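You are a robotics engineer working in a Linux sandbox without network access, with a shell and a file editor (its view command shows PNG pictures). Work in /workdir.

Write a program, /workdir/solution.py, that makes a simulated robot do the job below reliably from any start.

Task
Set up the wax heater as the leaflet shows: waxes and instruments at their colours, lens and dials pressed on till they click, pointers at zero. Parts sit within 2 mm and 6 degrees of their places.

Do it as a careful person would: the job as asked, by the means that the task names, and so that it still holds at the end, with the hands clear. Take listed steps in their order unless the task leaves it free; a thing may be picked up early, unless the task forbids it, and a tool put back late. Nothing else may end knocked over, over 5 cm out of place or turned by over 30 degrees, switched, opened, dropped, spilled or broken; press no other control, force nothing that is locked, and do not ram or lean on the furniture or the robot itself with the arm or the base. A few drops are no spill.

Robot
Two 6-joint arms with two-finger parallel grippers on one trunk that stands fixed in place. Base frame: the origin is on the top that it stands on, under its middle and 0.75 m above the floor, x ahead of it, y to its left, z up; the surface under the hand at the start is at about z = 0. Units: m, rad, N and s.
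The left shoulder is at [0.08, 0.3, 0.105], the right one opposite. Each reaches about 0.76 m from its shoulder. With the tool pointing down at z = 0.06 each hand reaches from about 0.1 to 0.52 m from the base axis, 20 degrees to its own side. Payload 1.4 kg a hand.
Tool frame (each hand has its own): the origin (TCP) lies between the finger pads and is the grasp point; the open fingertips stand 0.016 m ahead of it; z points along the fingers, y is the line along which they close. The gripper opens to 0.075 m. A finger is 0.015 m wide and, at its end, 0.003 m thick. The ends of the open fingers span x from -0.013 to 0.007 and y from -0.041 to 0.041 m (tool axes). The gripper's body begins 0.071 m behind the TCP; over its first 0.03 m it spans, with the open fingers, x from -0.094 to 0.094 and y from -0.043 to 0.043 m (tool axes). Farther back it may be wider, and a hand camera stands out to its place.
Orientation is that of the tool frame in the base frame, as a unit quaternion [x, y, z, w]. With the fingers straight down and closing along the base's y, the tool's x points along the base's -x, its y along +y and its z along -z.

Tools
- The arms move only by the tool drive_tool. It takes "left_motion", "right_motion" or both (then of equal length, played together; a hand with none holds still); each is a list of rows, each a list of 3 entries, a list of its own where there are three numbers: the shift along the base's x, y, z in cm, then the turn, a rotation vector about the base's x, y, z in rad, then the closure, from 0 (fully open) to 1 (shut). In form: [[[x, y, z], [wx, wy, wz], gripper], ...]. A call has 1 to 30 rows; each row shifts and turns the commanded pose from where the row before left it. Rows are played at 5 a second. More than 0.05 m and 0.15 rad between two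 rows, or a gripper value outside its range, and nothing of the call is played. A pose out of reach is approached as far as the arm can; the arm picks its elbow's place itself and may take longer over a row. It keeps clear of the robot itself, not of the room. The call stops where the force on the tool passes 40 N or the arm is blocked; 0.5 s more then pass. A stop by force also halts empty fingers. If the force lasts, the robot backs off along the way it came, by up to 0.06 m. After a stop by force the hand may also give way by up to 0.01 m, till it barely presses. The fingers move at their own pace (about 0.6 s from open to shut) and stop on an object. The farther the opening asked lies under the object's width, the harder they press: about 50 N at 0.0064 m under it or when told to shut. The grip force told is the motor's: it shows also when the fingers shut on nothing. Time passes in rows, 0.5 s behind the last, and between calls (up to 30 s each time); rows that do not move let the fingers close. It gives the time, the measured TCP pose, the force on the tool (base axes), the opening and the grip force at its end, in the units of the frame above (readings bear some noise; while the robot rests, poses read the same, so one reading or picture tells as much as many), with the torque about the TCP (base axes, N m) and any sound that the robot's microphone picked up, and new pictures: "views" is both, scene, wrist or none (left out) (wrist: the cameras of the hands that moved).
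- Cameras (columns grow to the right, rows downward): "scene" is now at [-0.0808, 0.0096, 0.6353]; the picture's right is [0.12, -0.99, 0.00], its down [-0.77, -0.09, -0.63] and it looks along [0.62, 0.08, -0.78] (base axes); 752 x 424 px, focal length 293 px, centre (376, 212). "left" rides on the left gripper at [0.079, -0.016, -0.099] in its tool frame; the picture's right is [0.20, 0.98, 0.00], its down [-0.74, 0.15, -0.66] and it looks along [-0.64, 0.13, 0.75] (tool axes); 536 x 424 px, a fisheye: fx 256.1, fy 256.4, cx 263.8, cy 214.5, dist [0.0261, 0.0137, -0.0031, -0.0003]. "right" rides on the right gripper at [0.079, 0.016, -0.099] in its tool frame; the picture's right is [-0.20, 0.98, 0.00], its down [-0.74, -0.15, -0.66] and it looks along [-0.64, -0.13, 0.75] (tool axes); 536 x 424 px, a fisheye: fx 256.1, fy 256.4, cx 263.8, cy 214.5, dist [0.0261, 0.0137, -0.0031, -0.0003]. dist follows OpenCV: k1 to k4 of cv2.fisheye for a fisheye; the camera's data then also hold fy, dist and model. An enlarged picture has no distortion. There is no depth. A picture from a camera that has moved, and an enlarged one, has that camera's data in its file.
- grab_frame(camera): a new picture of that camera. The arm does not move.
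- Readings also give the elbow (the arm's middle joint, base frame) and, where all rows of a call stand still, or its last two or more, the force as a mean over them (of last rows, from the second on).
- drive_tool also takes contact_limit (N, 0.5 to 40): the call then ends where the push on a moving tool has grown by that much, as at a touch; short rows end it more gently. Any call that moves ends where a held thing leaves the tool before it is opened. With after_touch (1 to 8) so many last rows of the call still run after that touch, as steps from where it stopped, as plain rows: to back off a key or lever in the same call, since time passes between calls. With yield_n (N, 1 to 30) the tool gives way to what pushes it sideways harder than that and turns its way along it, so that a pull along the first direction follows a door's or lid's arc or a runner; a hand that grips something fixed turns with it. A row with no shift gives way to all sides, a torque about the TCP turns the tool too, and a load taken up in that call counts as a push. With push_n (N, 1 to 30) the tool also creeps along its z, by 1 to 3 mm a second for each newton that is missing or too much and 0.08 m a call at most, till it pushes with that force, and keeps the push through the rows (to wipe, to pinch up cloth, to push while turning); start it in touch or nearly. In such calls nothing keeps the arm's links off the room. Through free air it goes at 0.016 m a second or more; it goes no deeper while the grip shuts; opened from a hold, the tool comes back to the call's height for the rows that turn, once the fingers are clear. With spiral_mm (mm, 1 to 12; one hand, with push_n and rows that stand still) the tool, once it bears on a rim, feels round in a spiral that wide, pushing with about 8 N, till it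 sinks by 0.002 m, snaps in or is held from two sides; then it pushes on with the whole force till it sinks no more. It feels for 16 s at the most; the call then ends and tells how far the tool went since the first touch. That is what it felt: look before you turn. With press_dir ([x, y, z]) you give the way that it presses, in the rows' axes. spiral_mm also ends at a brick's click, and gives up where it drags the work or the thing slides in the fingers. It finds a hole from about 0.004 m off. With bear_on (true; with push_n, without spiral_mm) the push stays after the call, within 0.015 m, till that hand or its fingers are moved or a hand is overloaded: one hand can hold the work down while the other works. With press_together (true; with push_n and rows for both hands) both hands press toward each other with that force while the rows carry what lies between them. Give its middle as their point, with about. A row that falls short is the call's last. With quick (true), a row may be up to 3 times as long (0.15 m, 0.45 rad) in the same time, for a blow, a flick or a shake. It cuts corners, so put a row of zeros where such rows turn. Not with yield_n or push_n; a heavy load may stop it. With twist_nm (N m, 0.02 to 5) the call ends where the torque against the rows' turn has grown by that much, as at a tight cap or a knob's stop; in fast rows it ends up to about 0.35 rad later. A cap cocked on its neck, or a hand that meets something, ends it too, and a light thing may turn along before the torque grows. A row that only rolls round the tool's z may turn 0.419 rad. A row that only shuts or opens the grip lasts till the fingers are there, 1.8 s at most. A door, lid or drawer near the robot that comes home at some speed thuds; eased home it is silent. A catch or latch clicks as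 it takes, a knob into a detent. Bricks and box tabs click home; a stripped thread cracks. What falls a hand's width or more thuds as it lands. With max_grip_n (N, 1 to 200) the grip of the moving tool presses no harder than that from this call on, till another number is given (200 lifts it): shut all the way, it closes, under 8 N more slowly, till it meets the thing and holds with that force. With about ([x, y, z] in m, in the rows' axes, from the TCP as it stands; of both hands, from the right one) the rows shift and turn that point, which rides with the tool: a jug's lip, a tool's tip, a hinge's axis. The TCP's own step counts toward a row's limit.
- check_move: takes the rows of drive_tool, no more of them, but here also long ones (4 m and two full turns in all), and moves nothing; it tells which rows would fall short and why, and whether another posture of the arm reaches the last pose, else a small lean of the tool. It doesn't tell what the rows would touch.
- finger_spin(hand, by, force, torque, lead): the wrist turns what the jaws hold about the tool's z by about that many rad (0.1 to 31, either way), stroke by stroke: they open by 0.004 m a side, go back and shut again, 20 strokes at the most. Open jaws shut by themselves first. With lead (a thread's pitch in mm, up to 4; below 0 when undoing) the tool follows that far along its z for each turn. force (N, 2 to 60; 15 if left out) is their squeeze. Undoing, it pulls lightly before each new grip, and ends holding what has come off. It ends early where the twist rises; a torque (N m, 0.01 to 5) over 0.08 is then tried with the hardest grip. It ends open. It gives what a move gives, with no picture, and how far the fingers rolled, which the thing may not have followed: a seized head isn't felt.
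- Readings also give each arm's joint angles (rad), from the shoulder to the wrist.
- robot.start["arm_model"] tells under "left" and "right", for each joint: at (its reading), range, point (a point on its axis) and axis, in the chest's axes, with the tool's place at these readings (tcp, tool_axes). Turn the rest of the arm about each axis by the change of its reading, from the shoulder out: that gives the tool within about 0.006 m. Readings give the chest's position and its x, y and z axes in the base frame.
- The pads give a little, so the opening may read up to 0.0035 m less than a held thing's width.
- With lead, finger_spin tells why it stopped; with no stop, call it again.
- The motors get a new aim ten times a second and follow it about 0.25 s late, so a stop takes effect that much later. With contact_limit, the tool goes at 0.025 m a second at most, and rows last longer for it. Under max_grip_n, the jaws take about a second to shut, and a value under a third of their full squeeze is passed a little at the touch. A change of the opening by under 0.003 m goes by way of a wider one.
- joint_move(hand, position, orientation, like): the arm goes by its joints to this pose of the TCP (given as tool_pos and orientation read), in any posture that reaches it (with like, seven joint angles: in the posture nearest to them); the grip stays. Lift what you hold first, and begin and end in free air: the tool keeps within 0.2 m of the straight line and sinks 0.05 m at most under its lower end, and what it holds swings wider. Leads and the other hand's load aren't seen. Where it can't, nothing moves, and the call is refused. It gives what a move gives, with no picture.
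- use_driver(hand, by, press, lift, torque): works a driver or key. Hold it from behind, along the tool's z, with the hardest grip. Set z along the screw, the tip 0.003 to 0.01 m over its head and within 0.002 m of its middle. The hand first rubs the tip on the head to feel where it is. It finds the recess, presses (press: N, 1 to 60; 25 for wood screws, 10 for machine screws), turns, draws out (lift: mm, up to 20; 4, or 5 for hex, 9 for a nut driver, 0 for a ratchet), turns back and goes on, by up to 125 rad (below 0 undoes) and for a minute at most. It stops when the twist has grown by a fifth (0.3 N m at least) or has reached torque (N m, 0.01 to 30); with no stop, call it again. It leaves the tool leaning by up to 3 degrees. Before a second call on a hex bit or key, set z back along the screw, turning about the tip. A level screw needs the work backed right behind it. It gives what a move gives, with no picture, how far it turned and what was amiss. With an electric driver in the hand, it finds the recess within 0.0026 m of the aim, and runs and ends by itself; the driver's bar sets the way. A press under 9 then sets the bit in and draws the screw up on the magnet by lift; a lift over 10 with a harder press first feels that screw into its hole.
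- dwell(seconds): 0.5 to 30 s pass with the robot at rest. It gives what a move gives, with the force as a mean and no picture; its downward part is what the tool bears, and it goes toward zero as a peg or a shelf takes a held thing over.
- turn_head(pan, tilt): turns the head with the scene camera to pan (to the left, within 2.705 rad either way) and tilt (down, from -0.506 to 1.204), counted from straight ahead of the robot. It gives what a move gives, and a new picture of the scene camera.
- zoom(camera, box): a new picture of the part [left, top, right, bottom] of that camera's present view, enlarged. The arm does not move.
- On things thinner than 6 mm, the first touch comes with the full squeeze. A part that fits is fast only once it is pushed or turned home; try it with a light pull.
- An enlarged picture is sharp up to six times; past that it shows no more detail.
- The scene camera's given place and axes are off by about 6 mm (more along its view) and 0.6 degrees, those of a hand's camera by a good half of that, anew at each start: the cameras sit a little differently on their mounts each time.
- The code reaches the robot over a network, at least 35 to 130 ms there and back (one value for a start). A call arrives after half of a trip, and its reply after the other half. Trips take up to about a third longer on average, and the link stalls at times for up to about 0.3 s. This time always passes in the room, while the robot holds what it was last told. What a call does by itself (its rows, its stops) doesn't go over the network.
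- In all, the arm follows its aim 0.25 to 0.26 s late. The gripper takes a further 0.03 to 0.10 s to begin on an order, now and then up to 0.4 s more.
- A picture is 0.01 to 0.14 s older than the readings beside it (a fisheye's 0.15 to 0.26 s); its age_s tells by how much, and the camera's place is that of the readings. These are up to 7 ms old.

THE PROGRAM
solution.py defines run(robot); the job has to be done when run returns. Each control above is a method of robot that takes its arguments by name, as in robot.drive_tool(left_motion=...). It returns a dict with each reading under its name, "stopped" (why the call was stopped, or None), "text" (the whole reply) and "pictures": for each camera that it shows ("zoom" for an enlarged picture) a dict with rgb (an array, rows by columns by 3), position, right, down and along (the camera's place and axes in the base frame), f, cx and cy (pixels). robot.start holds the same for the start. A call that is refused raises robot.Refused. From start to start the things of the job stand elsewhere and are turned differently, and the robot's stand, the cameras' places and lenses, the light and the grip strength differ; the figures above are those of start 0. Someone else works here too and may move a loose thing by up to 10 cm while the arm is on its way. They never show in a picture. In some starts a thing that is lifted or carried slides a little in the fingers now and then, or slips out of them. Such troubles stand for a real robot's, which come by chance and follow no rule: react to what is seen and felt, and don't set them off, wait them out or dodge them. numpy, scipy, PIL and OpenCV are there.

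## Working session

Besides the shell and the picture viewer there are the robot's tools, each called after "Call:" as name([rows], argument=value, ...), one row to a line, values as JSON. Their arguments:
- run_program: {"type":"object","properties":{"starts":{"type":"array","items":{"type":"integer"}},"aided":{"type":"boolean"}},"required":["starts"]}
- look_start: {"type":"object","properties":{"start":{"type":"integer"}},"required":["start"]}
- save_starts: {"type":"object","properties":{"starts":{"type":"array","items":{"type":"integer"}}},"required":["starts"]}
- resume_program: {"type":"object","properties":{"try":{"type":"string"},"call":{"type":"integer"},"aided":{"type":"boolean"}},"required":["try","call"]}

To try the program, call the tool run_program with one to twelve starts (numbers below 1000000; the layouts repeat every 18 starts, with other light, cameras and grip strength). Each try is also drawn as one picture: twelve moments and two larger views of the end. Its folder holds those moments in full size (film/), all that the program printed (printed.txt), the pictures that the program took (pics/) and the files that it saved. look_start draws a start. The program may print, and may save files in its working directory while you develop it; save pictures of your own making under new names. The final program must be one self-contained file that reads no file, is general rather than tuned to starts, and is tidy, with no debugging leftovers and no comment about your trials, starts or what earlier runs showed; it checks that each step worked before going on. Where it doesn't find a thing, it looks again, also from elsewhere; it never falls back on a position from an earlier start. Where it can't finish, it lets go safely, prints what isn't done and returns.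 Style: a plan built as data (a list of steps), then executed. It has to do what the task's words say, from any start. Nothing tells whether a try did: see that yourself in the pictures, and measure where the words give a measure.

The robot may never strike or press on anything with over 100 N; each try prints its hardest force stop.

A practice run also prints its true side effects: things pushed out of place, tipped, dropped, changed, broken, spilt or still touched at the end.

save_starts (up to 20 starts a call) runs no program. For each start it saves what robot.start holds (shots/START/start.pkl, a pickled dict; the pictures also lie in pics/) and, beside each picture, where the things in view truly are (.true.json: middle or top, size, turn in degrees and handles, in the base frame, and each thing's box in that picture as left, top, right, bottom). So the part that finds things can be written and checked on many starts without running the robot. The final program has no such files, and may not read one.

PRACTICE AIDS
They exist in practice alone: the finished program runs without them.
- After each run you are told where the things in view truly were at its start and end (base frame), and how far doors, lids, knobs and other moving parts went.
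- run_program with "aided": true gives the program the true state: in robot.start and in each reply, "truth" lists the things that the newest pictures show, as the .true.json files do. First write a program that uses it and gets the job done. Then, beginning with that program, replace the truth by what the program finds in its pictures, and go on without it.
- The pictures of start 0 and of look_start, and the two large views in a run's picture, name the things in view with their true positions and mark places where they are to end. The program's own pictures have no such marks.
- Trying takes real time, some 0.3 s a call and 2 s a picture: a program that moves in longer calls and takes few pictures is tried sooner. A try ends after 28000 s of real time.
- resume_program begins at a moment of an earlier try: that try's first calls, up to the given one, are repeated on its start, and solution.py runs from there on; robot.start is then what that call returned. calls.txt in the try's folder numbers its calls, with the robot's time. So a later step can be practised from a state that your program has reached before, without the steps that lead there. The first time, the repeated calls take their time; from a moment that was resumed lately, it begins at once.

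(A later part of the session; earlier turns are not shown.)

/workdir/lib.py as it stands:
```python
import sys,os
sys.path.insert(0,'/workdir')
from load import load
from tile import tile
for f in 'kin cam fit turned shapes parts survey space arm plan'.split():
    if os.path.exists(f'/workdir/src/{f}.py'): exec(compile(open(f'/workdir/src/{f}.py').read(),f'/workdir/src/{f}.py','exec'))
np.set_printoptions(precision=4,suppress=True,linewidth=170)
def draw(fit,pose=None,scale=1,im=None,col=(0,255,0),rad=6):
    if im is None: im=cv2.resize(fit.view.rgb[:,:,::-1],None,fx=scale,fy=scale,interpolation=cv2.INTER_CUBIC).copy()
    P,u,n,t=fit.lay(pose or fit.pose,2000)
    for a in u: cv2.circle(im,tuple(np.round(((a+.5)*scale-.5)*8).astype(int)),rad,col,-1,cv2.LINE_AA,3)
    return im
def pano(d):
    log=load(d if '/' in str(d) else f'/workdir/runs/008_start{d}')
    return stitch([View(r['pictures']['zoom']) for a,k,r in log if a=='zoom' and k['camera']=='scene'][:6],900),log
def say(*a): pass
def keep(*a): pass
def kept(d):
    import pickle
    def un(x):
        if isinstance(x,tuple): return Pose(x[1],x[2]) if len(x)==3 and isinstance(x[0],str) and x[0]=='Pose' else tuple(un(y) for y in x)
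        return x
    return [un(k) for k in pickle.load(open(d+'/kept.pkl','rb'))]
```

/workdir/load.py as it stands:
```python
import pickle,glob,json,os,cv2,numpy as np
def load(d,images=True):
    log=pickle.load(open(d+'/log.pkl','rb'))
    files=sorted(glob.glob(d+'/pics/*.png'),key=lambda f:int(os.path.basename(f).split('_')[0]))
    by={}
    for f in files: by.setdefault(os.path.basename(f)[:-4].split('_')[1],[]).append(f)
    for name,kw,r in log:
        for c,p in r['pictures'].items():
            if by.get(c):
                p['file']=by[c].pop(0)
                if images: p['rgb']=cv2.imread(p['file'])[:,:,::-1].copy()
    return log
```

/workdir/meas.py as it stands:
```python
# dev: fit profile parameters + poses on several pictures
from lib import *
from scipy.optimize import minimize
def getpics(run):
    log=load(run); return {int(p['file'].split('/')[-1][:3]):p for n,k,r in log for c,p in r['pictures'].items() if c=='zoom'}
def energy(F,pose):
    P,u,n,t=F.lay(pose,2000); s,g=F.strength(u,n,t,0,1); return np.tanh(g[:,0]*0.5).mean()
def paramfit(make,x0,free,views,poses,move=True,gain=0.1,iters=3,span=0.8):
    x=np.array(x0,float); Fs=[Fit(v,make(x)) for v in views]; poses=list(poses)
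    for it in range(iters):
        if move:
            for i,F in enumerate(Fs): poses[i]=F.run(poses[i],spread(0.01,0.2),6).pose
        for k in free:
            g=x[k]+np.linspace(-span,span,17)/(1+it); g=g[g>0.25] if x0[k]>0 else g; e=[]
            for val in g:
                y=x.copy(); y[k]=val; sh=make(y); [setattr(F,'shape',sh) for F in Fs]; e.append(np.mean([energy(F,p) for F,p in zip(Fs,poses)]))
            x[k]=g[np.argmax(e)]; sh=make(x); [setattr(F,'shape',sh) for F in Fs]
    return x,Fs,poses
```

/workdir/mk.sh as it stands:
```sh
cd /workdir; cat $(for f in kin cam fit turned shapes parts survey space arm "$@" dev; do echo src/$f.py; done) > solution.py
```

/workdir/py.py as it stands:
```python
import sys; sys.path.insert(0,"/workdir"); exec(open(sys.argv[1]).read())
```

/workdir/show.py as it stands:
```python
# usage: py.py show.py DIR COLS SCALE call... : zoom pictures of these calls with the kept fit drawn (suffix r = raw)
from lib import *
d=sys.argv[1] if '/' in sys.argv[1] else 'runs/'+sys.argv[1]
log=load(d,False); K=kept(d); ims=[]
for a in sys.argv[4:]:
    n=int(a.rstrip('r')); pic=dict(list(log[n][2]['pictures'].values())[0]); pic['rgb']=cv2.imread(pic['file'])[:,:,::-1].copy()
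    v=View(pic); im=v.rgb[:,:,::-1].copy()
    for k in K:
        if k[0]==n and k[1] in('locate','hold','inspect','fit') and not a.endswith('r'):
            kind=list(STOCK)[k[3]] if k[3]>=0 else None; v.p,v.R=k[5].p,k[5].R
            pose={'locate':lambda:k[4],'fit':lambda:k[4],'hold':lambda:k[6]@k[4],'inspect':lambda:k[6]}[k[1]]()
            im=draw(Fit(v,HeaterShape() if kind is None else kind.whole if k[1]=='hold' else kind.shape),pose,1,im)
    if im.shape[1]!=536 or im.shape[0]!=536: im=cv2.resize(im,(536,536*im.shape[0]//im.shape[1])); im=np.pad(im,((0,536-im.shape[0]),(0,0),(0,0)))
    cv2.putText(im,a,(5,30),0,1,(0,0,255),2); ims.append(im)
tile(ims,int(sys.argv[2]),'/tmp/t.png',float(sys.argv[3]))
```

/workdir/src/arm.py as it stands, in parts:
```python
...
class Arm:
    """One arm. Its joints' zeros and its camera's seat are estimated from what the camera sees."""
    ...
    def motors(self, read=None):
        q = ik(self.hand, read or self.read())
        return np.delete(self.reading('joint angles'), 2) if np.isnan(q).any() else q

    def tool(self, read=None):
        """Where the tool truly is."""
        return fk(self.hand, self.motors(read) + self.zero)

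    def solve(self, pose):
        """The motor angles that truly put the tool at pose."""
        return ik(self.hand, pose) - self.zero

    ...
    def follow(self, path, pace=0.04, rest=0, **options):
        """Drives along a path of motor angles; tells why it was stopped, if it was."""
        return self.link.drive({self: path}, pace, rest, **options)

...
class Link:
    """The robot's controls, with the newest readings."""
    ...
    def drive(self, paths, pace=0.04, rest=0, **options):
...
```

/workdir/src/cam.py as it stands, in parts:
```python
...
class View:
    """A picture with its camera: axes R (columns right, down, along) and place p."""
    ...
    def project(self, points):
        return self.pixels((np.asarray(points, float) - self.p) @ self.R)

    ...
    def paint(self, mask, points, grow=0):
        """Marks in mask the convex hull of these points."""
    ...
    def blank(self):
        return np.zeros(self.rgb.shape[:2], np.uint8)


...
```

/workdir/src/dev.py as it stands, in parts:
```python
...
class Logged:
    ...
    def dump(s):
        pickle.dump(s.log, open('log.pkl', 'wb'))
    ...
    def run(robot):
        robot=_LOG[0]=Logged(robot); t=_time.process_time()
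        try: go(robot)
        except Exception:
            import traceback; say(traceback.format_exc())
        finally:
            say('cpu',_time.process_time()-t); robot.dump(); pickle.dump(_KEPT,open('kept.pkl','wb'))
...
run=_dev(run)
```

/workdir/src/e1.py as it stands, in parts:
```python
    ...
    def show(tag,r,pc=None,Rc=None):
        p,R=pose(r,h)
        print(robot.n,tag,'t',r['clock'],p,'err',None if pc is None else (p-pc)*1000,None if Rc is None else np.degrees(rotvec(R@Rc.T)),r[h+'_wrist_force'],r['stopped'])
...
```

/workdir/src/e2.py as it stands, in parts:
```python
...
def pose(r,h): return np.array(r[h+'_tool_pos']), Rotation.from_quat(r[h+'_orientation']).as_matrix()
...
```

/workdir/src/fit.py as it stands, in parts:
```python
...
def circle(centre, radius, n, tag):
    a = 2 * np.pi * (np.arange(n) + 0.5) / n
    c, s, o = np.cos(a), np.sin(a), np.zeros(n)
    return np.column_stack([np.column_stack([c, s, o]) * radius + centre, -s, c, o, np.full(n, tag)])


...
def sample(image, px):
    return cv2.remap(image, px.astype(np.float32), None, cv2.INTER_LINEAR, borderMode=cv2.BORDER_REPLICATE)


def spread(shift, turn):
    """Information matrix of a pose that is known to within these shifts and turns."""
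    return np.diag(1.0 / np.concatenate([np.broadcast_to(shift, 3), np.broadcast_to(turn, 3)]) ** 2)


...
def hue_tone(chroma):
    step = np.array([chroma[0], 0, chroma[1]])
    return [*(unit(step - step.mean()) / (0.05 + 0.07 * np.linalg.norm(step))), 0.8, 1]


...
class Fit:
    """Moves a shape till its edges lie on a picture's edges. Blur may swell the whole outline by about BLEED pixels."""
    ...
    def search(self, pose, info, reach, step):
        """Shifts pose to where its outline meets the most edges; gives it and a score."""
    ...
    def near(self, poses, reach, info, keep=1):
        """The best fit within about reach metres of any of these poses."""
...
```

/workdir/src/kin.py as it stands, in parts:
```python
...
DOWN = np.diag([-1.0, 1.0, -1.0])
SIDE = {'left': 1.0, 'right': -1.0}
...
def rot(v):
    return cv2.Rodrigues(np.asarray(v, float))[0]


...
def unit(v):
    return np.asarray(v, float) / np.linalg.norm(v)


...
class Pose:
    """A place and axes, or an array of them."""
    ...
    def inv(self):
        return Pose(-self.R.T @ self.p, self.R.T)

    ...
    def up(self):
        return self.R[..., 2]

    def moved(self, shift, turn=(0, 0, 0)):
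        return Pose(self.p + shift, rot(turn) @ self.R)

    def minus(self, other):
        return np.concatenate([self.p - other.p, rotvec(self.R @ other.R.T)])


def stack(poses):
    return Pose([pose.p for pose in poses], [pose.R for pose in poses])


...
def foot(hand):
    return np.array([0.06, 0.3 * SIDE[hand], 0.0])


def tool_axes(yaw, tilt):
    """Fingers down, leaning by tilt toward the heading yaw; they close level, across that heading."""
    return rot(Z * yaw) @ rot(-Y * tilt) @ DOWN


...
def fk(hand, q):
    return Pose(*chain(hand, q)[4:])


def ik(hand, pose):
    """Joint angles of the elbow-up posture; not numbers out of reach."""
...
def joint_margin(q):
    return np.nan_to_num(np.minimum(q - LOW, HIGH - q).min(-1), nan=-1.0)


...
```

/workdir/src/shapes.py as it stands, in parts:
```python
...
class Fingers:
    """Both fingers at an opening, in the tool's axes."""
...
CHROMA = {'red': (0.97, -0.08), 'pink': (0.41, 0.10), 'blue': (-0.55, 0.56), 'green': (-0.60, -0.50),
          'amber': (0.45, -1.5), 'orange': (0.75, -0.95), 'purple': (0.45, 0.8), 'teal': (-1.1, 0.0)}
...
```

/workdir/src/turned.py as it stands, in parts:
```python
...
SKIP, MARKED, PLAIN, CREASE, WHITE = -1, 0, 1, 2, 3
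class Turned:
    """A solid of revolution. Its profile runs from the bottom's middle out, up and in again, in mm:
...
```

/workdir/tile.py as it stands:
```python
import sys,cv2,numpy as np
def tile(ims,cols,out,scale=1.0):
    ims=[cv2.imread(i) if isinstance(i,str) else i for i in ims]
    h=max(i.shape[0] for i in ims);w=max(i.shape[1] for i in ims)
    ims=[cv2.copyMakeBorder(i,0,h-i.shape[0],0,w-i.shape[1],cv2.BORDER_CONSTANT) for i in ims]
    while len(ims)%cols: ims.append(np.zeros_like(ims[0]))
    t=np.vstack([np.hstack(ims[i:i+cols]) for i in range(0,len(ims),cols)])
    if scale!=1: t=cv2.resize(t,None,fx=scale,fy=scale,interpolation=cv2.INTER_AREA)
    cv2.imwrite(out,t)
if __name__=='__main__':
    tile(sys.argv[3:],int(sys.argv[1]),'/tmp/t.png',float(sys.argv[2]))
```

View /tmp/t.png

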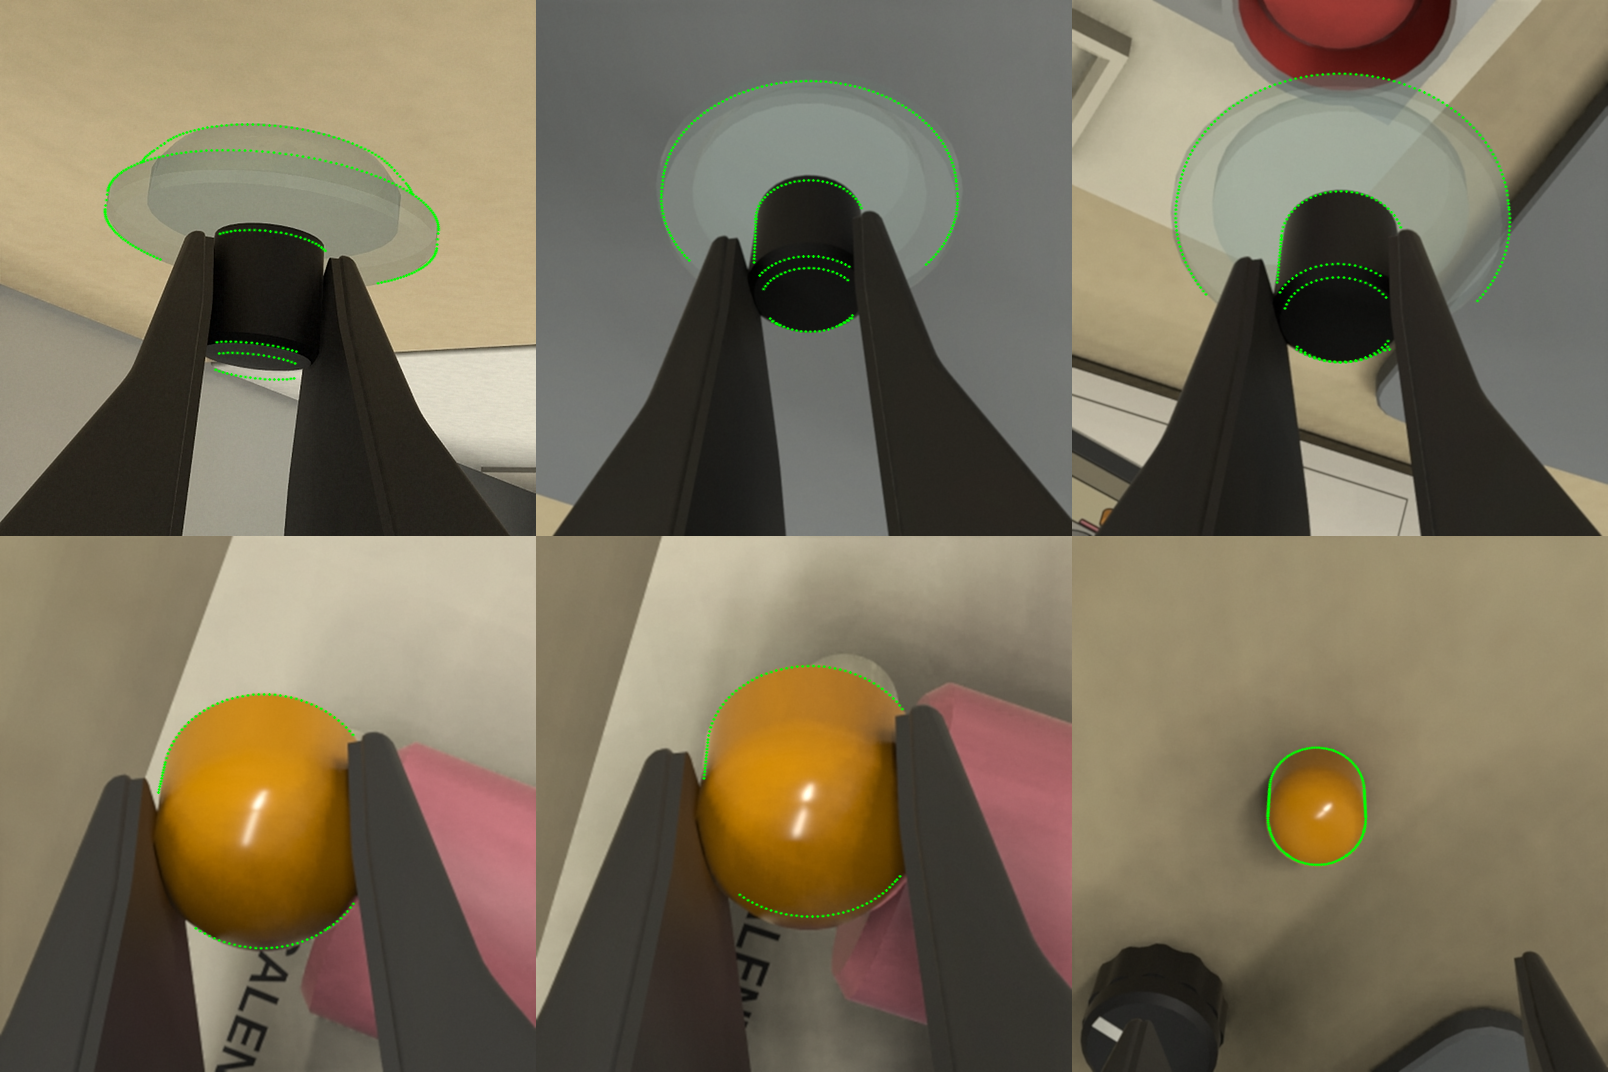

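```bash
cd /workdir; cat > getv.py <<'E'
from meas import *
_c={}
def get(d,n,grow=6):
    d=d if '/' in d else 'runs/'+d
    if d not in _c: _c[d]=load(d,False),kept(d)
    log,K=_c[d]
    pic=dict(list(log[n][2]['pictures'].values())[0]); pic['rgb']=cv2.imread(pic['file'])[:,:,::-1].copy(); v=View(pic)
    k=[k for k in K if k[0]==n and k[1] in('locate','hold','inspect','fit')][0]; v.p,v.R=k[5].p,k[5].R
    v.mask=v.blank(); v.k=k
    if k[1]=='hold':
        v.tool=k[6]; w=[r[k[2]+'_grip_width'] for a,b,r in log[:n] if k[2]+'_grip_width' in r][-1]; v.width=w
        for f in Fingers(w).both: v.paint(v.mask,k[6]@f.rings.reshape(-1,3),grow)
    return v,(k[6]@k[4] if k[1]=='hold' else k[6] if k[1]=='inspect' else k[4])
def profile(v,pose,R=22,H=(-5,27),s=24,gain=1):
    e=pose.inv@v.p; side=unit(np.cross(Z,e))
    r,z=np.meshgrid(np.arange(-R*s,R*s)/s,np.arange(H[1]*s,H[0]*s,-1)/s)
    im=sample(v.rgb,v.project(pose@((r[...,None]*side+z[...,None]*Z)/1000)))[:,:,::-1].astype(float)
    im=np.clip((im-np.median(im))*gain+128 if gain>1 else im,0,255).astype(np.uint8).copy()
    for a in range(-R,R+1):
        for b in range(H[0],H[1]+1): cv2.circle(im,((a+R)*s,(H[1]-b)*s),2 if a%5==0 and b%5==0 else 0,(0,0,255),-1)
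    return im
E
cat > /tmp/a.py <<'E'
from getv import *
v,p=get('011_start2',398)
sh=Turned([(0,0,SKIP,0),(13,0,SKIP,0),(15.5,5,SKIP,0),(19.5,5,PLAIN,0),(19.5,7,PLAIN,0),(7,8,MARKED,3),(7,22,MARKED,0),(6,23,MARKED,0),(0,23,SKIP,0)],step=.0006)
info=np.kron(np.eye(2),v.tool.R)@spread((.003,.0002,.003),(.005,.03,.005))@np.kron(np.eye(2),v.tool.R).T
h=v.tool.inv@p; print(h.p,h.up, v.width)
h.p[1]=0
F=Fit(v,sh).run(v.tool@h,info,8); print(F.score,(v.tool.inv@F.pose).p,(v.tool.inv@F.pose).up,F.pose.inv@v.p)
cv2.imwrite('/tmp/t.png',profile(v,F.pose,gain=2.5,s=30))
E
python3 py.py /tmp/a.py
```

```text
[ 0.011  -0.0002  0.0233] [-0.6455  0.0006 -0.7638] 0.0137
0.74838731087047 [ 0.0107 -0.0002  0.0233] [-0.6348 -0.0007 -0.7727] [-0.0786 -0.1061  0.054 ]
```

View /tmp/t.png

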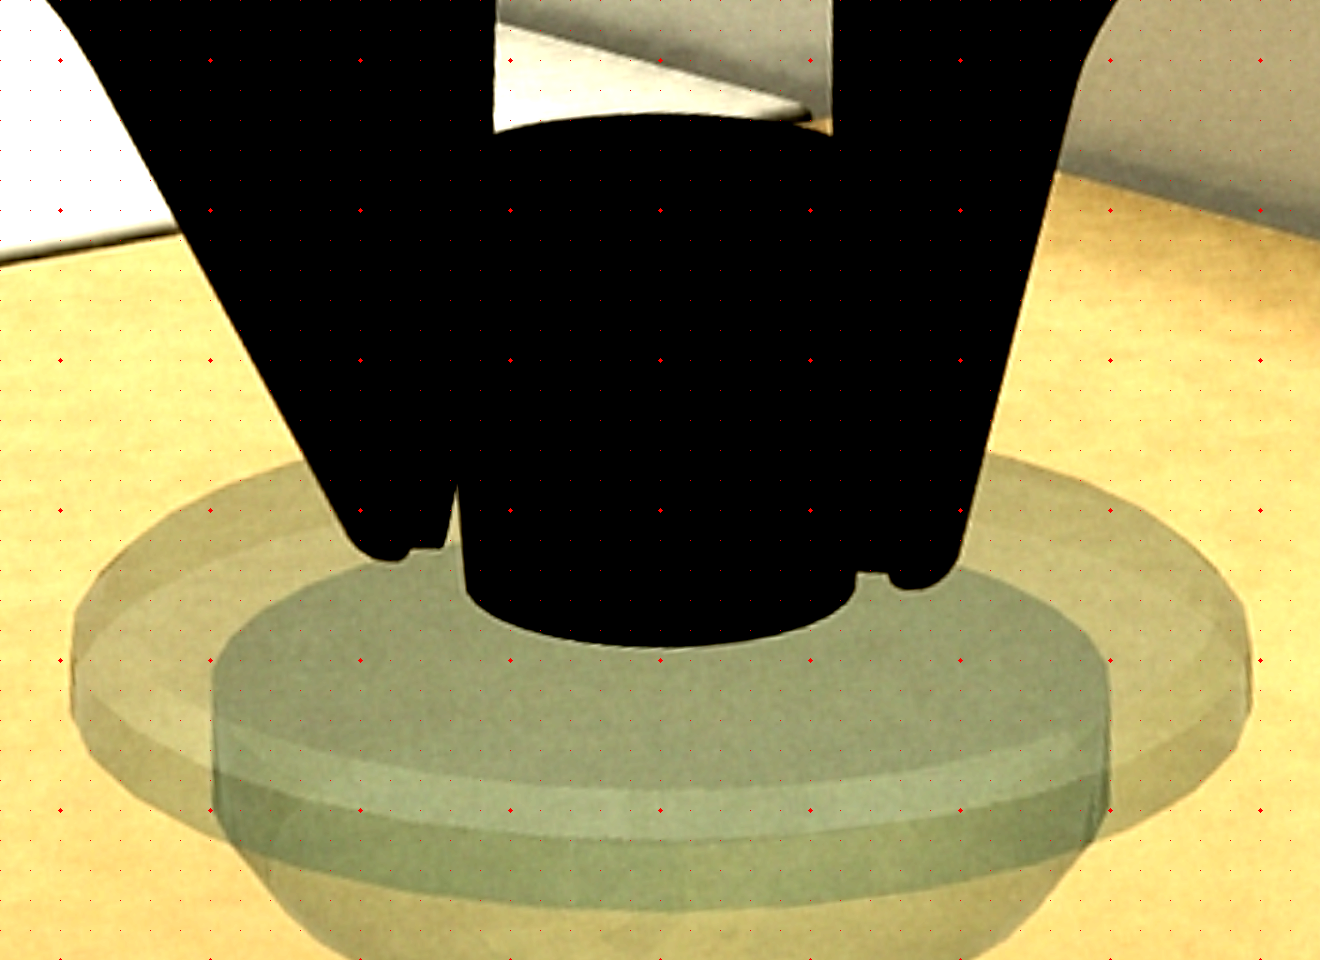

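```bash
cd /workdir; cat > /tmp/a.py <<'E'
from getv import *
def lid(x):
    rs,zs,rb,z0,z1,zk,rk,rt,ck=x
    return Turned([(0,0,SKIP,0),(rb,0,PLAIN,0),(rs,zs,PLAIN,0),(rs,z0,SKIP,0),(19.5,z0,PLAIN,0),(19.5,z1,PLAIN,1),(rk,zk,MARKED,3),(rt,23-ck,MARKED,1),(rt-ck,23,MARKED,1),(0,23,SKIP,0)],step=.0006)
x=np.array([15,2.5,12.8,6,8,8.1,6.5,7.5,1.])
vs,ps=zip(*[get('011_start2',n) for n in (398,321,354,314,342,393,377,352)]); ps=list(ps)
def info(v):
    if v.k[1]=='hold': T=np.kron(np.eye(2),v.tool.R); return T@spread((.003,.0003,.003),(.005,.03,.005))@T.T
    return spread(.004,.01)
for it in range(4):
    Fs=[]
    for i,v in enumerate(vs):
        p=ps[i]
        if it==0:
            if v.k[1]=='hold':
                h=v.tool.inv@p; h.p[1]=0; h.R=rot(np.cross(h.up,unit(h.up*[1,0,1])))@h.R; p=v.tool@h
            else: p=Pose(p.p)
            p=p@Pose(-Z*.001)
        F=Fit(v,lid(x)).near([p],.002,info(v)); ps[i]=F.pose; Fs.append(F)
    x,_,_=paramfit(lid,x,range(9),vs,ps,move=False,iters=2,span=.4)
    print(x,[round(F.score,2) for F in Fs])
tile([draw(F,p) for F,p in zip(Fs,ps)][:6],3,'/tmp/t.png',1)
E
python3 py.py /tmp/a.py
```

```text
[15.     2.675 13.025  6.     8.025  8.7    6.325  7.575  0.95 ] [0.7, 0.48, 0.66, 0.69, 0.62, 0.74, 0.76, 0.57]
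[15.15   2.625 13.075  6.     8.05   8.825  6.4    7.6    1.075] [0.82, 0.4, 0.69, 0.74, 0.69, 0.81, 0.82, 0.6]
[15.15   2.65  13.075  6.025  8.05   8.85   6.425  7.6    1.075] [0.85, 0.4, 0.7, 0.74, 0.68, 0.82, 0.83, 0.62]
[15.1    2.65  13.025  6.05   8.075  8.875  6.425  7.6    1.075] [0.85, 0.4, 0.7, 0.74, 0.68, 0.82, 0.83, 0.62]
```

View /tmp/t.png

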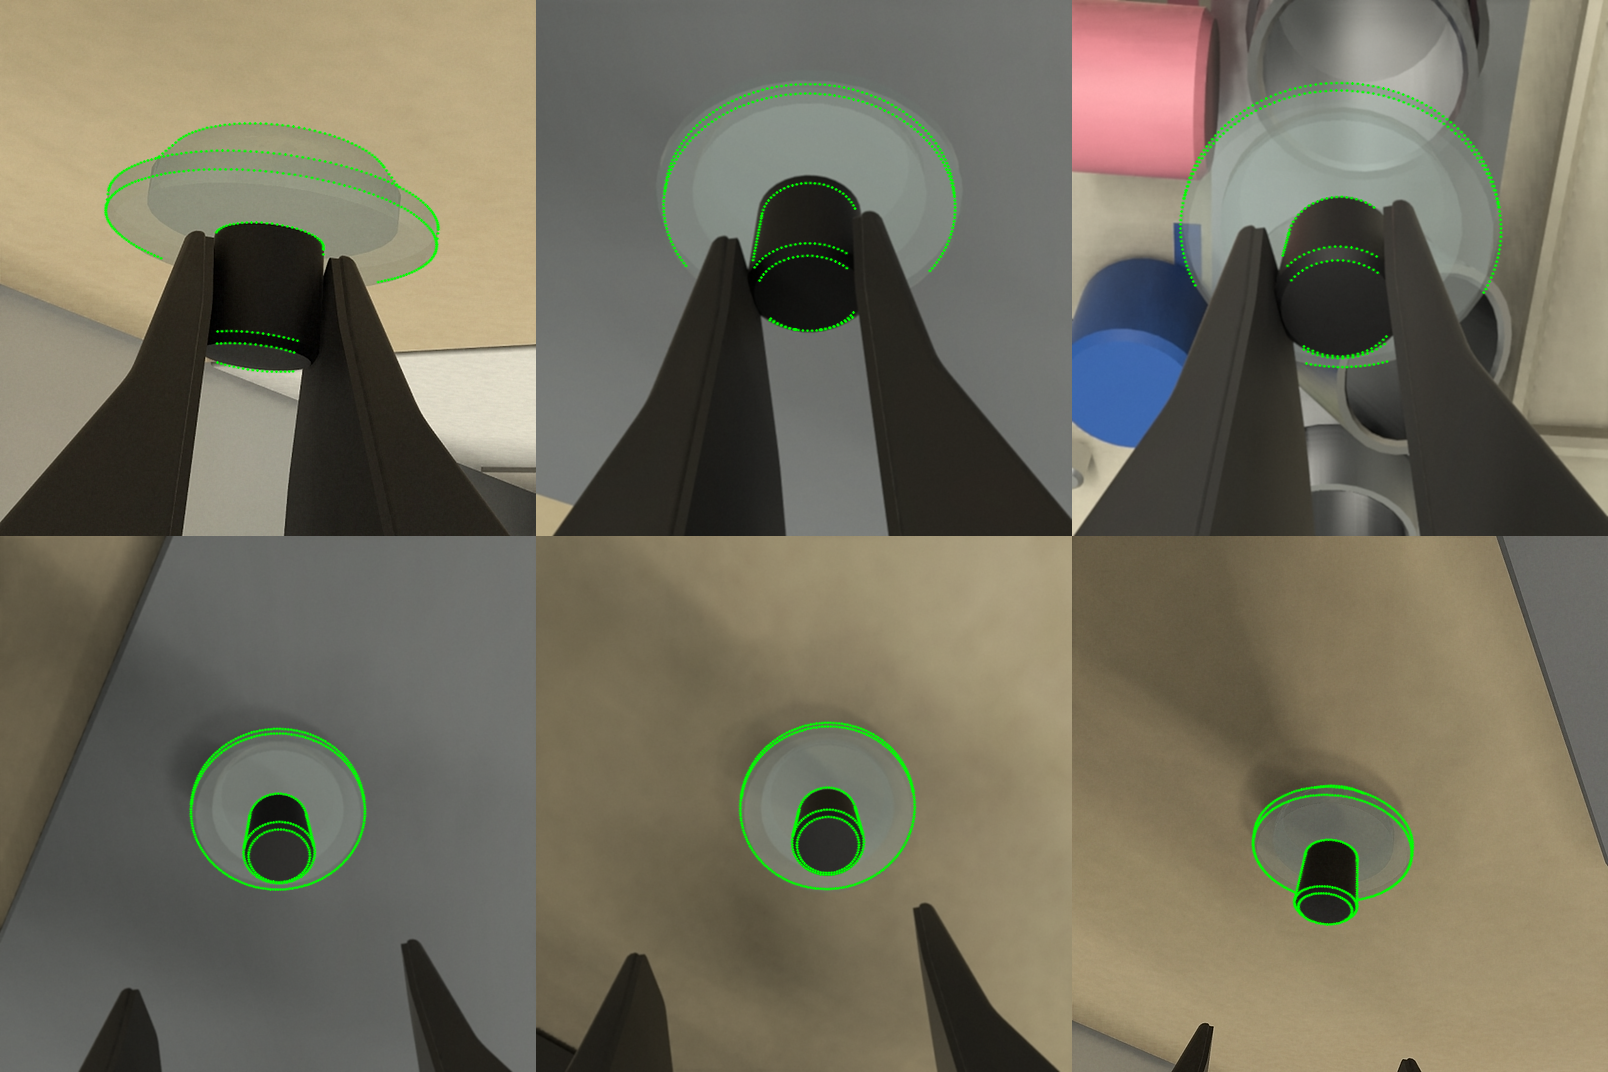

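```bash
cd /workdir; cat > /tmp/a.py <<'E'
from getv import *
def info(v):
    if v.k[1]=='hold': T=np.kron(np.eye(2),v.tool.R); return T@spread((.003,.0003,.003),(.005,.01,.005))@T.T
    return spread(.004,.005)
def go(make,x,free,ns,span=.5):
    vs,ps=zip(*[get('011_start2',n,3) for n in ns]); ps=list(ps); x=np.array(x,float)
    for it in range(4):
        Fs=[]
        for i,v in enumerate(vs):
            p=ps[i]
            if it==0:
                p=Pose(p@(Z*.008)-Z*.008,rot(np.cross(p.up,Z))@p.R)
                if v.k[1]=='hold':
                    h=v.tool.inv@p; h.p[1]=0; p=v.tool@h
            F=max([Fit(v,make(x)).near([p.moved(unit(p.p-v.p)*d)],.003,info(v)) for d in ((-.004,-.002,0,.002,.004) if it<2 else (0,))],key=lambda f:f.score); ps[i]=F.pose; Fs.append(F)
        x,_,_=paramfit(make,x,free,vs,ps,move=False,iters=2,span=span)
    print(x,[round(F.score,2) for F in Fs],[np.round((v.tool.inv@p).p*1000,1) for v,p in zip(vs,ps) if v.k[1]=='hold'])
    return [draw(F,p) for F,p in zip(Fs,ps)]
def lens(x):
    r,h,top,rb=x
    return Turned([(0,0,MARKED,0),(rb,0,MARKED,0)]+[(r*np.cos(a),h+(top-h)*np.sin(a),MARKED,0) for a in np.linspace(0,np.pi/2,9)],hue_tone(CHROMA['amber']),.0004)
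ims=go(lens,[8,6,14,8],[1,3],(475,468,482,477))[:2]
go(lens,[8,9,14,8],[1,3],(475,468,482,477))
def pot(x):
    rb,zb,ri,ro,zi=x
    return Turned([(0, 0, PLAIN, 0), (rb, 0, PLAIN, 0), (18, zb, CREASE, 0), (ro, 38, PLAIN, 2), (ri, 38, PLAIN, 2),(ri, 2, SKIP, 0), (0, 2, SKIP, 0)],step=.0008)
ims+=go(pot,[16.5,1.5,16.3,18,2],range(4),(41,34,47,71,104,133,64,95,126))[:2]
def plug(x):
    a,b,c,d=x
    return Turned([(0, 0, MARKED, 0), (13.5-a, 0, MARKED, 1), (13.5, b, MARKED, 1), (13.5, 26-d, MARKED, 1), (13.5-c, 26, MARKED, 1),(0, 26, SKIP, 0)], hue_tone(CHROMA['blue']),step=.0008)
ims+=go(plug,[1.1]*4,range(4),(259,251,261,266))[:2]
tile(ims,3,'/tmp/t.png',1)
E
python3 py.py /tmp/a.py
```

```text
[ 8.      5.5938 14.      8.0312] [0.52, 0.62, 0.63, 0.59] [array([ 3.9,  1.3, 14.2]), array([ 4.2,  1.2, 13.4]), array([7.3, 2.2, 6.2])]
[ 8.      8.4375 14.      7.9688] [0.56, 0.74, 0.64, 0.51] [array([ 0.5,  0.3, 20.2]), array([ 1.3,  0.6, 18.3]), array([5.4, 2.1, 8.6])]
[16.4688  1.625  16.4563 17.9688  2.    ] [0.89, 0.92, 0.91, 0.88, 0.9, 0.83, 0.9, 0.95, 0.74] [array([10.2,  0. , 38.5]), array([10.3,  0. , 38.3]), array([17.1,  0.2, 37.7]), array([11.6,  0.2, 45.6]), array([20.2,  0.1, 35.9])]
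[0.5688 1.0688 1.2875 1.0375] [0.77, 0.76, 0.72, 0.74] [array([ 1.5, -0.1, 39.5]), array([ 1.5,  0. , 39.4]), array([ 1.6, -0. , 39.5])]
```

View /tmp/t.png

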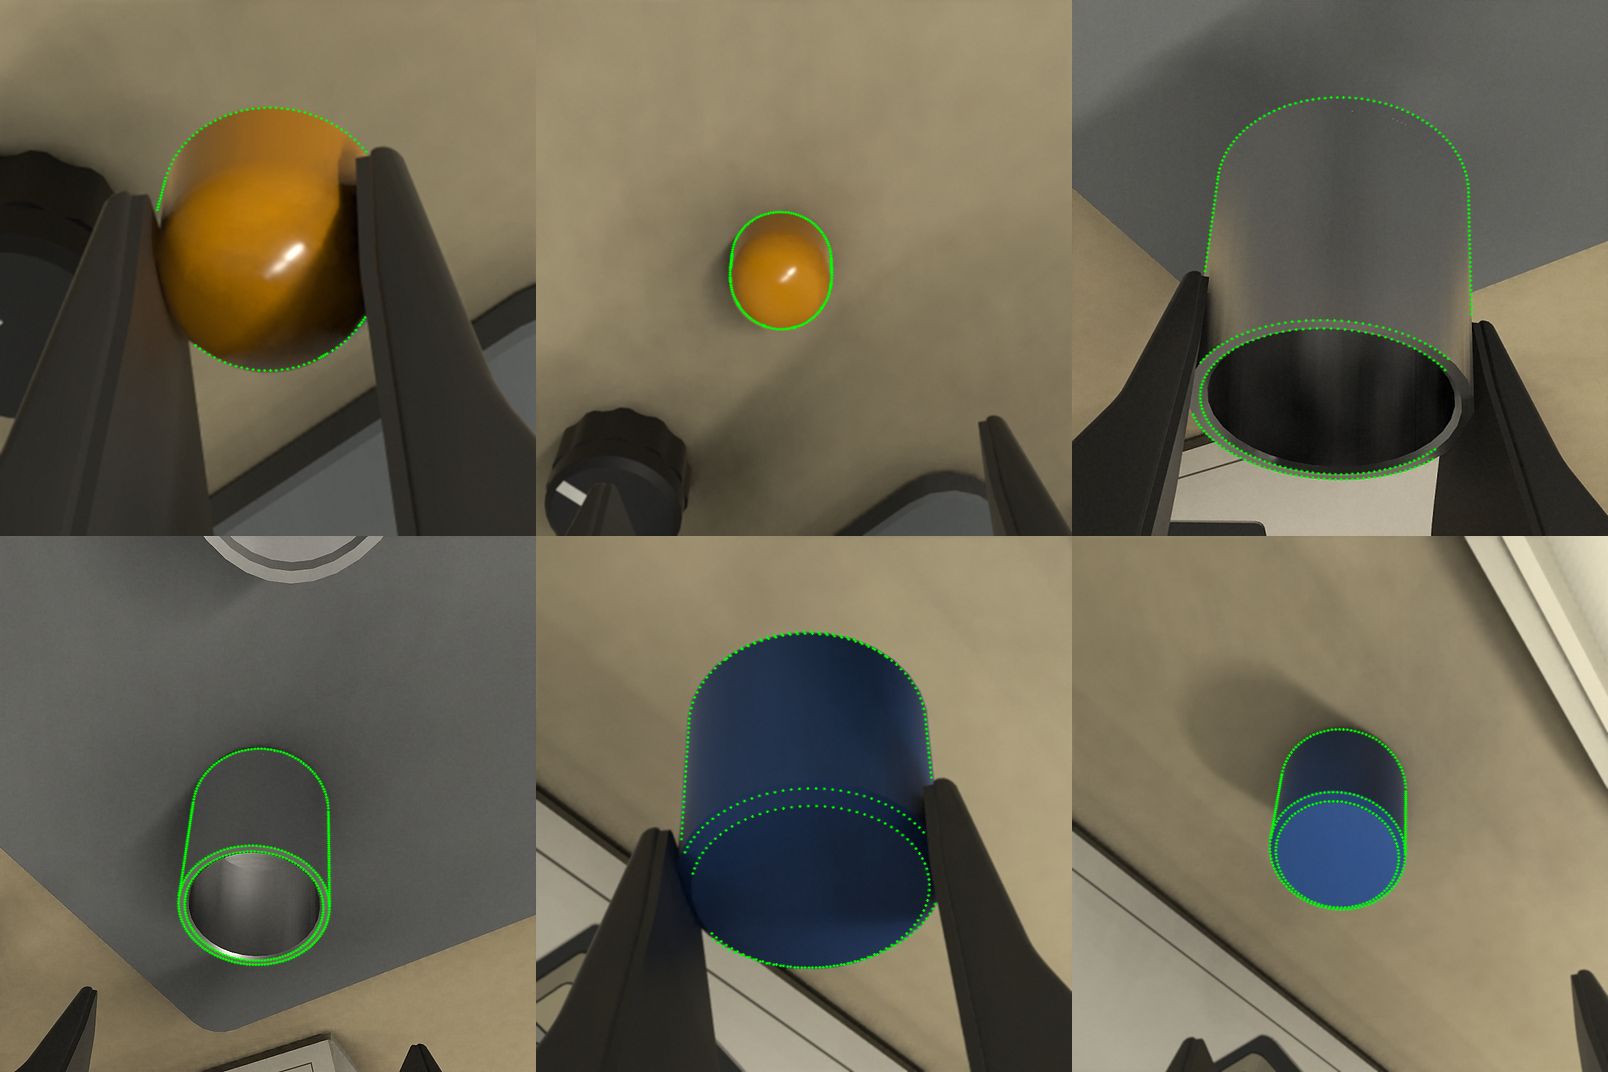

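```bash
cd /workdir; cat > /tmp/a.py <<'E'
from getv import *
def lens(h,top=14,r=8):
    return Turned([(0,0,MARKED,0),(r,0,MARKED,0)]+[(r*np.cos(a),h+(top-h)*np.sin(a),MARKED,0) for a in np.linspace(0,np.pi/2,9)],hue_tone(CHROMA['amber']),.0004)
V=[get('011_start2',n,2) for n in (475,482,477,468)]
for h in (6,7,8,8.5,9,9.5,10):
    out=[];ims=[]
    for v,p in V:
        p=Pose(p@(Z*.007)-Z*.007)
        if v.k[1]=='hold':
            T=np.kron(np.eye(2),v.tool.R); info=T@spread((.005,.0003,.005),(.005,.02,.005))@T.T
            hh=v.tool.inv@p; hh.p[1]=0; prior=v.tool@hh
        else: info=spread(.005,.005); prior=p
        F=Fit(v,lens(h)); 
        F=max([copy.copy(F).run(F.search(p.moved(unit(p.p-v.p)*d),info,30,2)[0],info,8,prior) for d in np.arange(-5,6)*.002],key=lambda f:f.score)
        out.append('%.2f %s %.0f'%(F.score,np.round((v.tool.inv@F.pose).p*1000 if v.k[1]=='hold' else F.pose.p[2]*1000,1),np.degrees(np.arccos(F.pose.up[2])))); ims.append(draw(F))
    print(h,*out,sep=' | ')
    if h==8: tile(ims[:3],3,'/tmp/t.png',1)
E
python3 py.py /tmp/a.py
```

```text
6 | 0.52 [ 3.5  1.1 14.9] 3 | 0.63 [ 3.7  1.1 14.3] 3 | 0.60 [ 3.5  1.6 11.9] 3 | 0.61 7.2 0
7 | 0.54 [ 2.5  0.9 16.7] 2 | 0.63 [ 3.1  1.  14.9] 0 | 0.60 [ 3.   1.6 12.5] 2 | 0.65 5.1 1
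8 | 0.55 [ 1.3  0.5 18.9] 0 | 0.63 [ 2.   0.7 17.1] 1 | 0.61 [ 2.5  1.5 13.3] 2 | 0.70 2.8 1
8.5 | 0.56 [ 0.6  0.3 20.1] 0 | 0.63 [ 1.4  0.5 18.1] 2 | 0.60 [ 2.2  1.5 13.6] 2 | 0.73 1.5 1
9 | 0.56 [ 0.   0.2 21.3] 1 | 0.63 [ 0.6  0.3 19.5] 3 | 0.61 [ 1.8  1.5 14.1] 2 | 0.74 0.2 1
9.5 | 0.55 [-0.6 -0.  22.4] 1 | 0.63 [-0.1  0.2 21.1] 6 | 0.60 [-0.1  1.2 17.6] 1 | 0.75 -1.2 1
10 | 0.55 [-1.2 -0.2 23.4] 2 | 0.65 [-1.1 -0.1 22.9] 7 | 0.59 [-0.4  1.2 18.1] 1 | 0.76 -2.9 1
```

View /tmp/t.png

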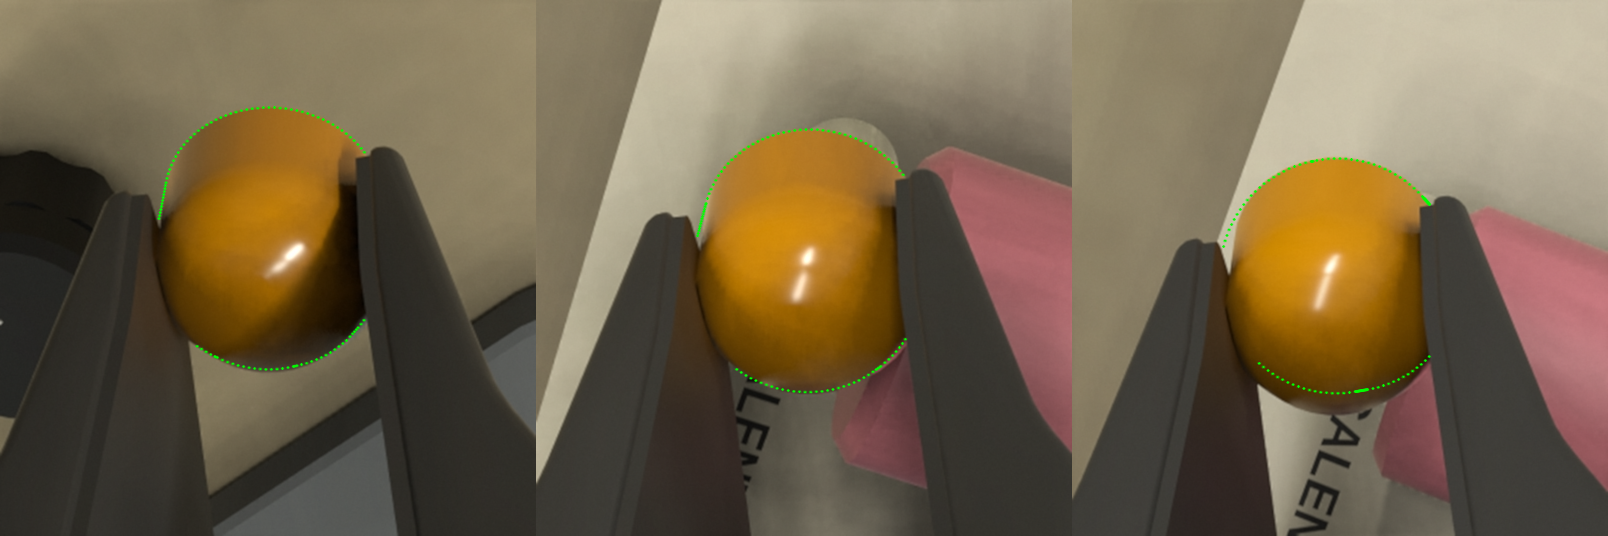

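```bash
cd /workdir
cat > src/e7.py <<'E'

def run(robot):
    import pickle
    link=Link(robot); arms=[Arm(link,h) for h in SIDE]
    def polar(hand, radius, azimuth, height, tilt, spin=0.0):
        return Pose(foot(hand) + [radius * np.cos(azimuth), radius * np.sin(azimuth), height], tool_axes(azimuth + spin, tilt))
    link.drive({a:[a.solve(polar(a.hand,.3,0,.2,.44)),a.solve(polar(a.hand,.25,0,.28,.8))]+([a.solve(polar(a.hand,.2,0,.5,np.pi/2))] if a.hand=='left' else [a.solve(polar(a.hand,.3,.5,.25,.5))]) for a in arms},rest=3)
    arm=arms[1]; rng=np.random.default_rng(0); out=[]
    for closure in (0.45,):
      arm.closure=closure; arm.follow([arm.motors(arm.command)],rest=2)
      while len(out)<420:
        c=[np.array([.015,0,0]),foot('left'),foot('right')][len(out)%3]
        r,a=rng.uniform(.05,.15),rng.uniform(-1.9,1.9)
        p=c+[r*np.cos(a),r*np.sin(a),rng.uniform(.01,.03)]
        az=np.arctan2(*(p-foot('right'))[1::-1])
        T=Pose(p,rot(Z*az)@rot(-Y*rng.uniform(-.5,.8))@rot(X*rng.normal(0,.15))@rot(Z*rng.uniform(-1.9,1.9))@DOWN)
        away=unit((p-c)*[1,1,0]); d=unit(away*rng.uniform(0,1.5)+Z)
        P=[T.moved(d*s) for s in np.linspace(.15,0,16)]
        Q=ik('right',stack(P))
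        if joint_margin(Q).min()<.03: continue
        q0=arm.motors(arm.command); via=[fk('right',q0+(Q[0]-q0)*t) for t in (.25,.5,.75)]
        poses=[arm.command]+via+P
        rows=[[(s[:3]*100).tolist(),s[3:].tolist(),closure] for s in (b.minus(a) for a,b in zip(poses,poses[1:]))]
        try: t=robot.check_move(right_motion=rows)['text']
        except robot.Refused as e: t='REFUSED '+str(e)
        out.append((len(out)%3,[(x.p,x.R) for x in poses],t))
    pickle.dump(out,open('probe.pkl','wb'))
E
sh mk.sh e7
```

```text
(no output)
```

Call:
run_program(starts=[2])

```text
start 2: the program ran to its end; ended at 70 s after 422 calls; force stops 0; side effects: none; picture: runs/012_start2/film.png
truly, at the start (base frame, m): wax heater middle [0.333, -0.142, 0.028], turned -96.0 degrees; steel wax pot middle [0.349, 0.133, 0.027], turned -100.0 degrees; red wax plug middle [0.165, 0.291, 0.013], turned -168.0 degrees; clear pot lid middle [0.158, -0.127, 0.012], turned -59.0 degrees; steel wax pot middle [0.152, 0.185, 0.019], turned 106.0 degrees; pink wax plug middle [0.2, 0.079, 0.013], turned 91.0 degrees; clear pot lid middle [0.323, 0.056, 0.02], turned -18.0 degrees; steel wax pot middle [0.282, 0.227, 0.027], turned -81.0 degrees; blue wax plug middle [0.462, -0.111, 0.013], turned -37.0 degrees; clear pot lid middle [0.395, 0.327, 0.012], turned 29.0 degrees; steel wax pot middle [0.416, 0.085, 0.027], turned -53.0 degrees; green wax plug middle [0.077, 0.028, 0.013], turned -56.0 degrees; clear pot lid middle [0.543, 0.231, 0.012], turned -11.0 degrees; instrument stand middle [0.186, -0.489, 0.015], turned -83.0 degrees; orange waxing instrument middle [0.455, -0.41, 0.062], turned -90.0 degrees; purple waxing instrument middle [0.455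, -0.48, 0.062], turned -90.0 degrees
truly, at the end (base frame, m): wax heater middle [0.333, -0.142, 0.028], turned -96.0 degrees; steel wax pot middle [0.349, 0.133, 0.027], turned -100.0 degrees; red wax plug middle [0.165, 0.291, 0.013], turned -168.0 degrees; clear pot lid middle [0.158, -0.127, 0.012], turned -59.0 degrees; steel wax pot middle [0.152, 0.185, 0.019], turned 106.0 degrees; pink wax plug middle [0.2, 0.079, 0.013], turned 91.0 degrees; clear pot lid middle [0.323, 0.056, 0.02], turned -18.0 degrees; steel wax pot middle [0.282, 0.227, 0.027], turned -81.0 degrees; blue wax plug middle [0.462, -0.111, 0.013], turned -37.0 degrees; clear pot lid middle [0.395, 0.327, 0.012], turned 29.0 degrees; steel wax pot middle [0.416, 0.085, 0.027], turned -53.0 degrees; green wax plug middle [0.077, 0.028, 0.013], turned -56.0 degrees; clear pot lid middle [0.543, 0.231, 0.012], turned -11.0 degrees; orange waxing instrument middle [0.455, -0.41, 0.062], turned -90.0 degrees; purple waxing instrument middle [0.455, -0.48, 0.062], turned -90.0 degrees; teal waxing instrument middle [0.455, -0.34, 0.062], turned -90.0 degrees
```

```bash
cd /workdir; cat > /tmp/a.py <<'E'
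from lib import *
import pickle,re,collections
out=pickle.load(open('runs/012_start2/probe.pkl','rb'))
C=collections.Counter()
for c,P,t in out: C[(c,re.sub(r'[-\d.]+','#',t)[:150])]+=1
for k,v in C.most_common(12): print(v,k)
print([t for c,P,t in out if 'meet' in t][0])
E
python3 py.py /tmp/a.py
```

```text
59 (0, 'every row is in reach')
27 (1, 'every row is in reach')
16 (2, "right hand would fall short: row #, #, #, # (row #: the arm would meet the robot's body; short by # m and # rad; no clear posture reaches the last pos")
15 (2, "right hand would fall short: row #, #, #, #, #, # (row #: the arm would meet the robot's body; short by # m and # rad; no clear posture reaches the la")
15 (1, "right hand would fall short: row #, #, #, #, # (row #: the arm would meet the robot's body; short by # m and # rad; no clear posture reaches the last ")
14 (1, "right hand would fall short: row # (row #: the arm would meet the robot's body; short by # m and # rad; no clear posture reaches the last pose from he")
13 (2, "right hand would fall short: row #, #, #, #, #, #, #, #, # (row #: the arm would meet the robot's body; short by # m and # rad; no clear posture reach")
12 (0, "right hand would fall short: row #, #, #, #, # (row #: the arm would meet the robot's body; short by # m and # rad; no clear posture reaches the last ")
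12 (1, "right hand would fall short: row #, #, #, #, #, #, # (row #: the arm would meet the robot's body; short by # m and # rad; no clear posture reaches the")
12 (2, 'every row is in reach')
12 (2, "right hand would fall short: row #, #, #, #, #, #, # (row #: the arm would meet the robot's body; short by # m and # rad; no clear posture reaches the")
11 (0, "right hand would fall short: row #, #, # (row #: the arm would meet the robot's body; short by # m and # rad; no clear posture reaches the last pose f")
right hand would fall short: row 16, 17, 18, 19 (row 16: the arm would meet the robot's body; short by 0.004 m and 0.0 rad; no clear posture reaches the last pose from here; it does with the tool turned by [-0.087, 0.209, 0.122] rad about the base axes)
```

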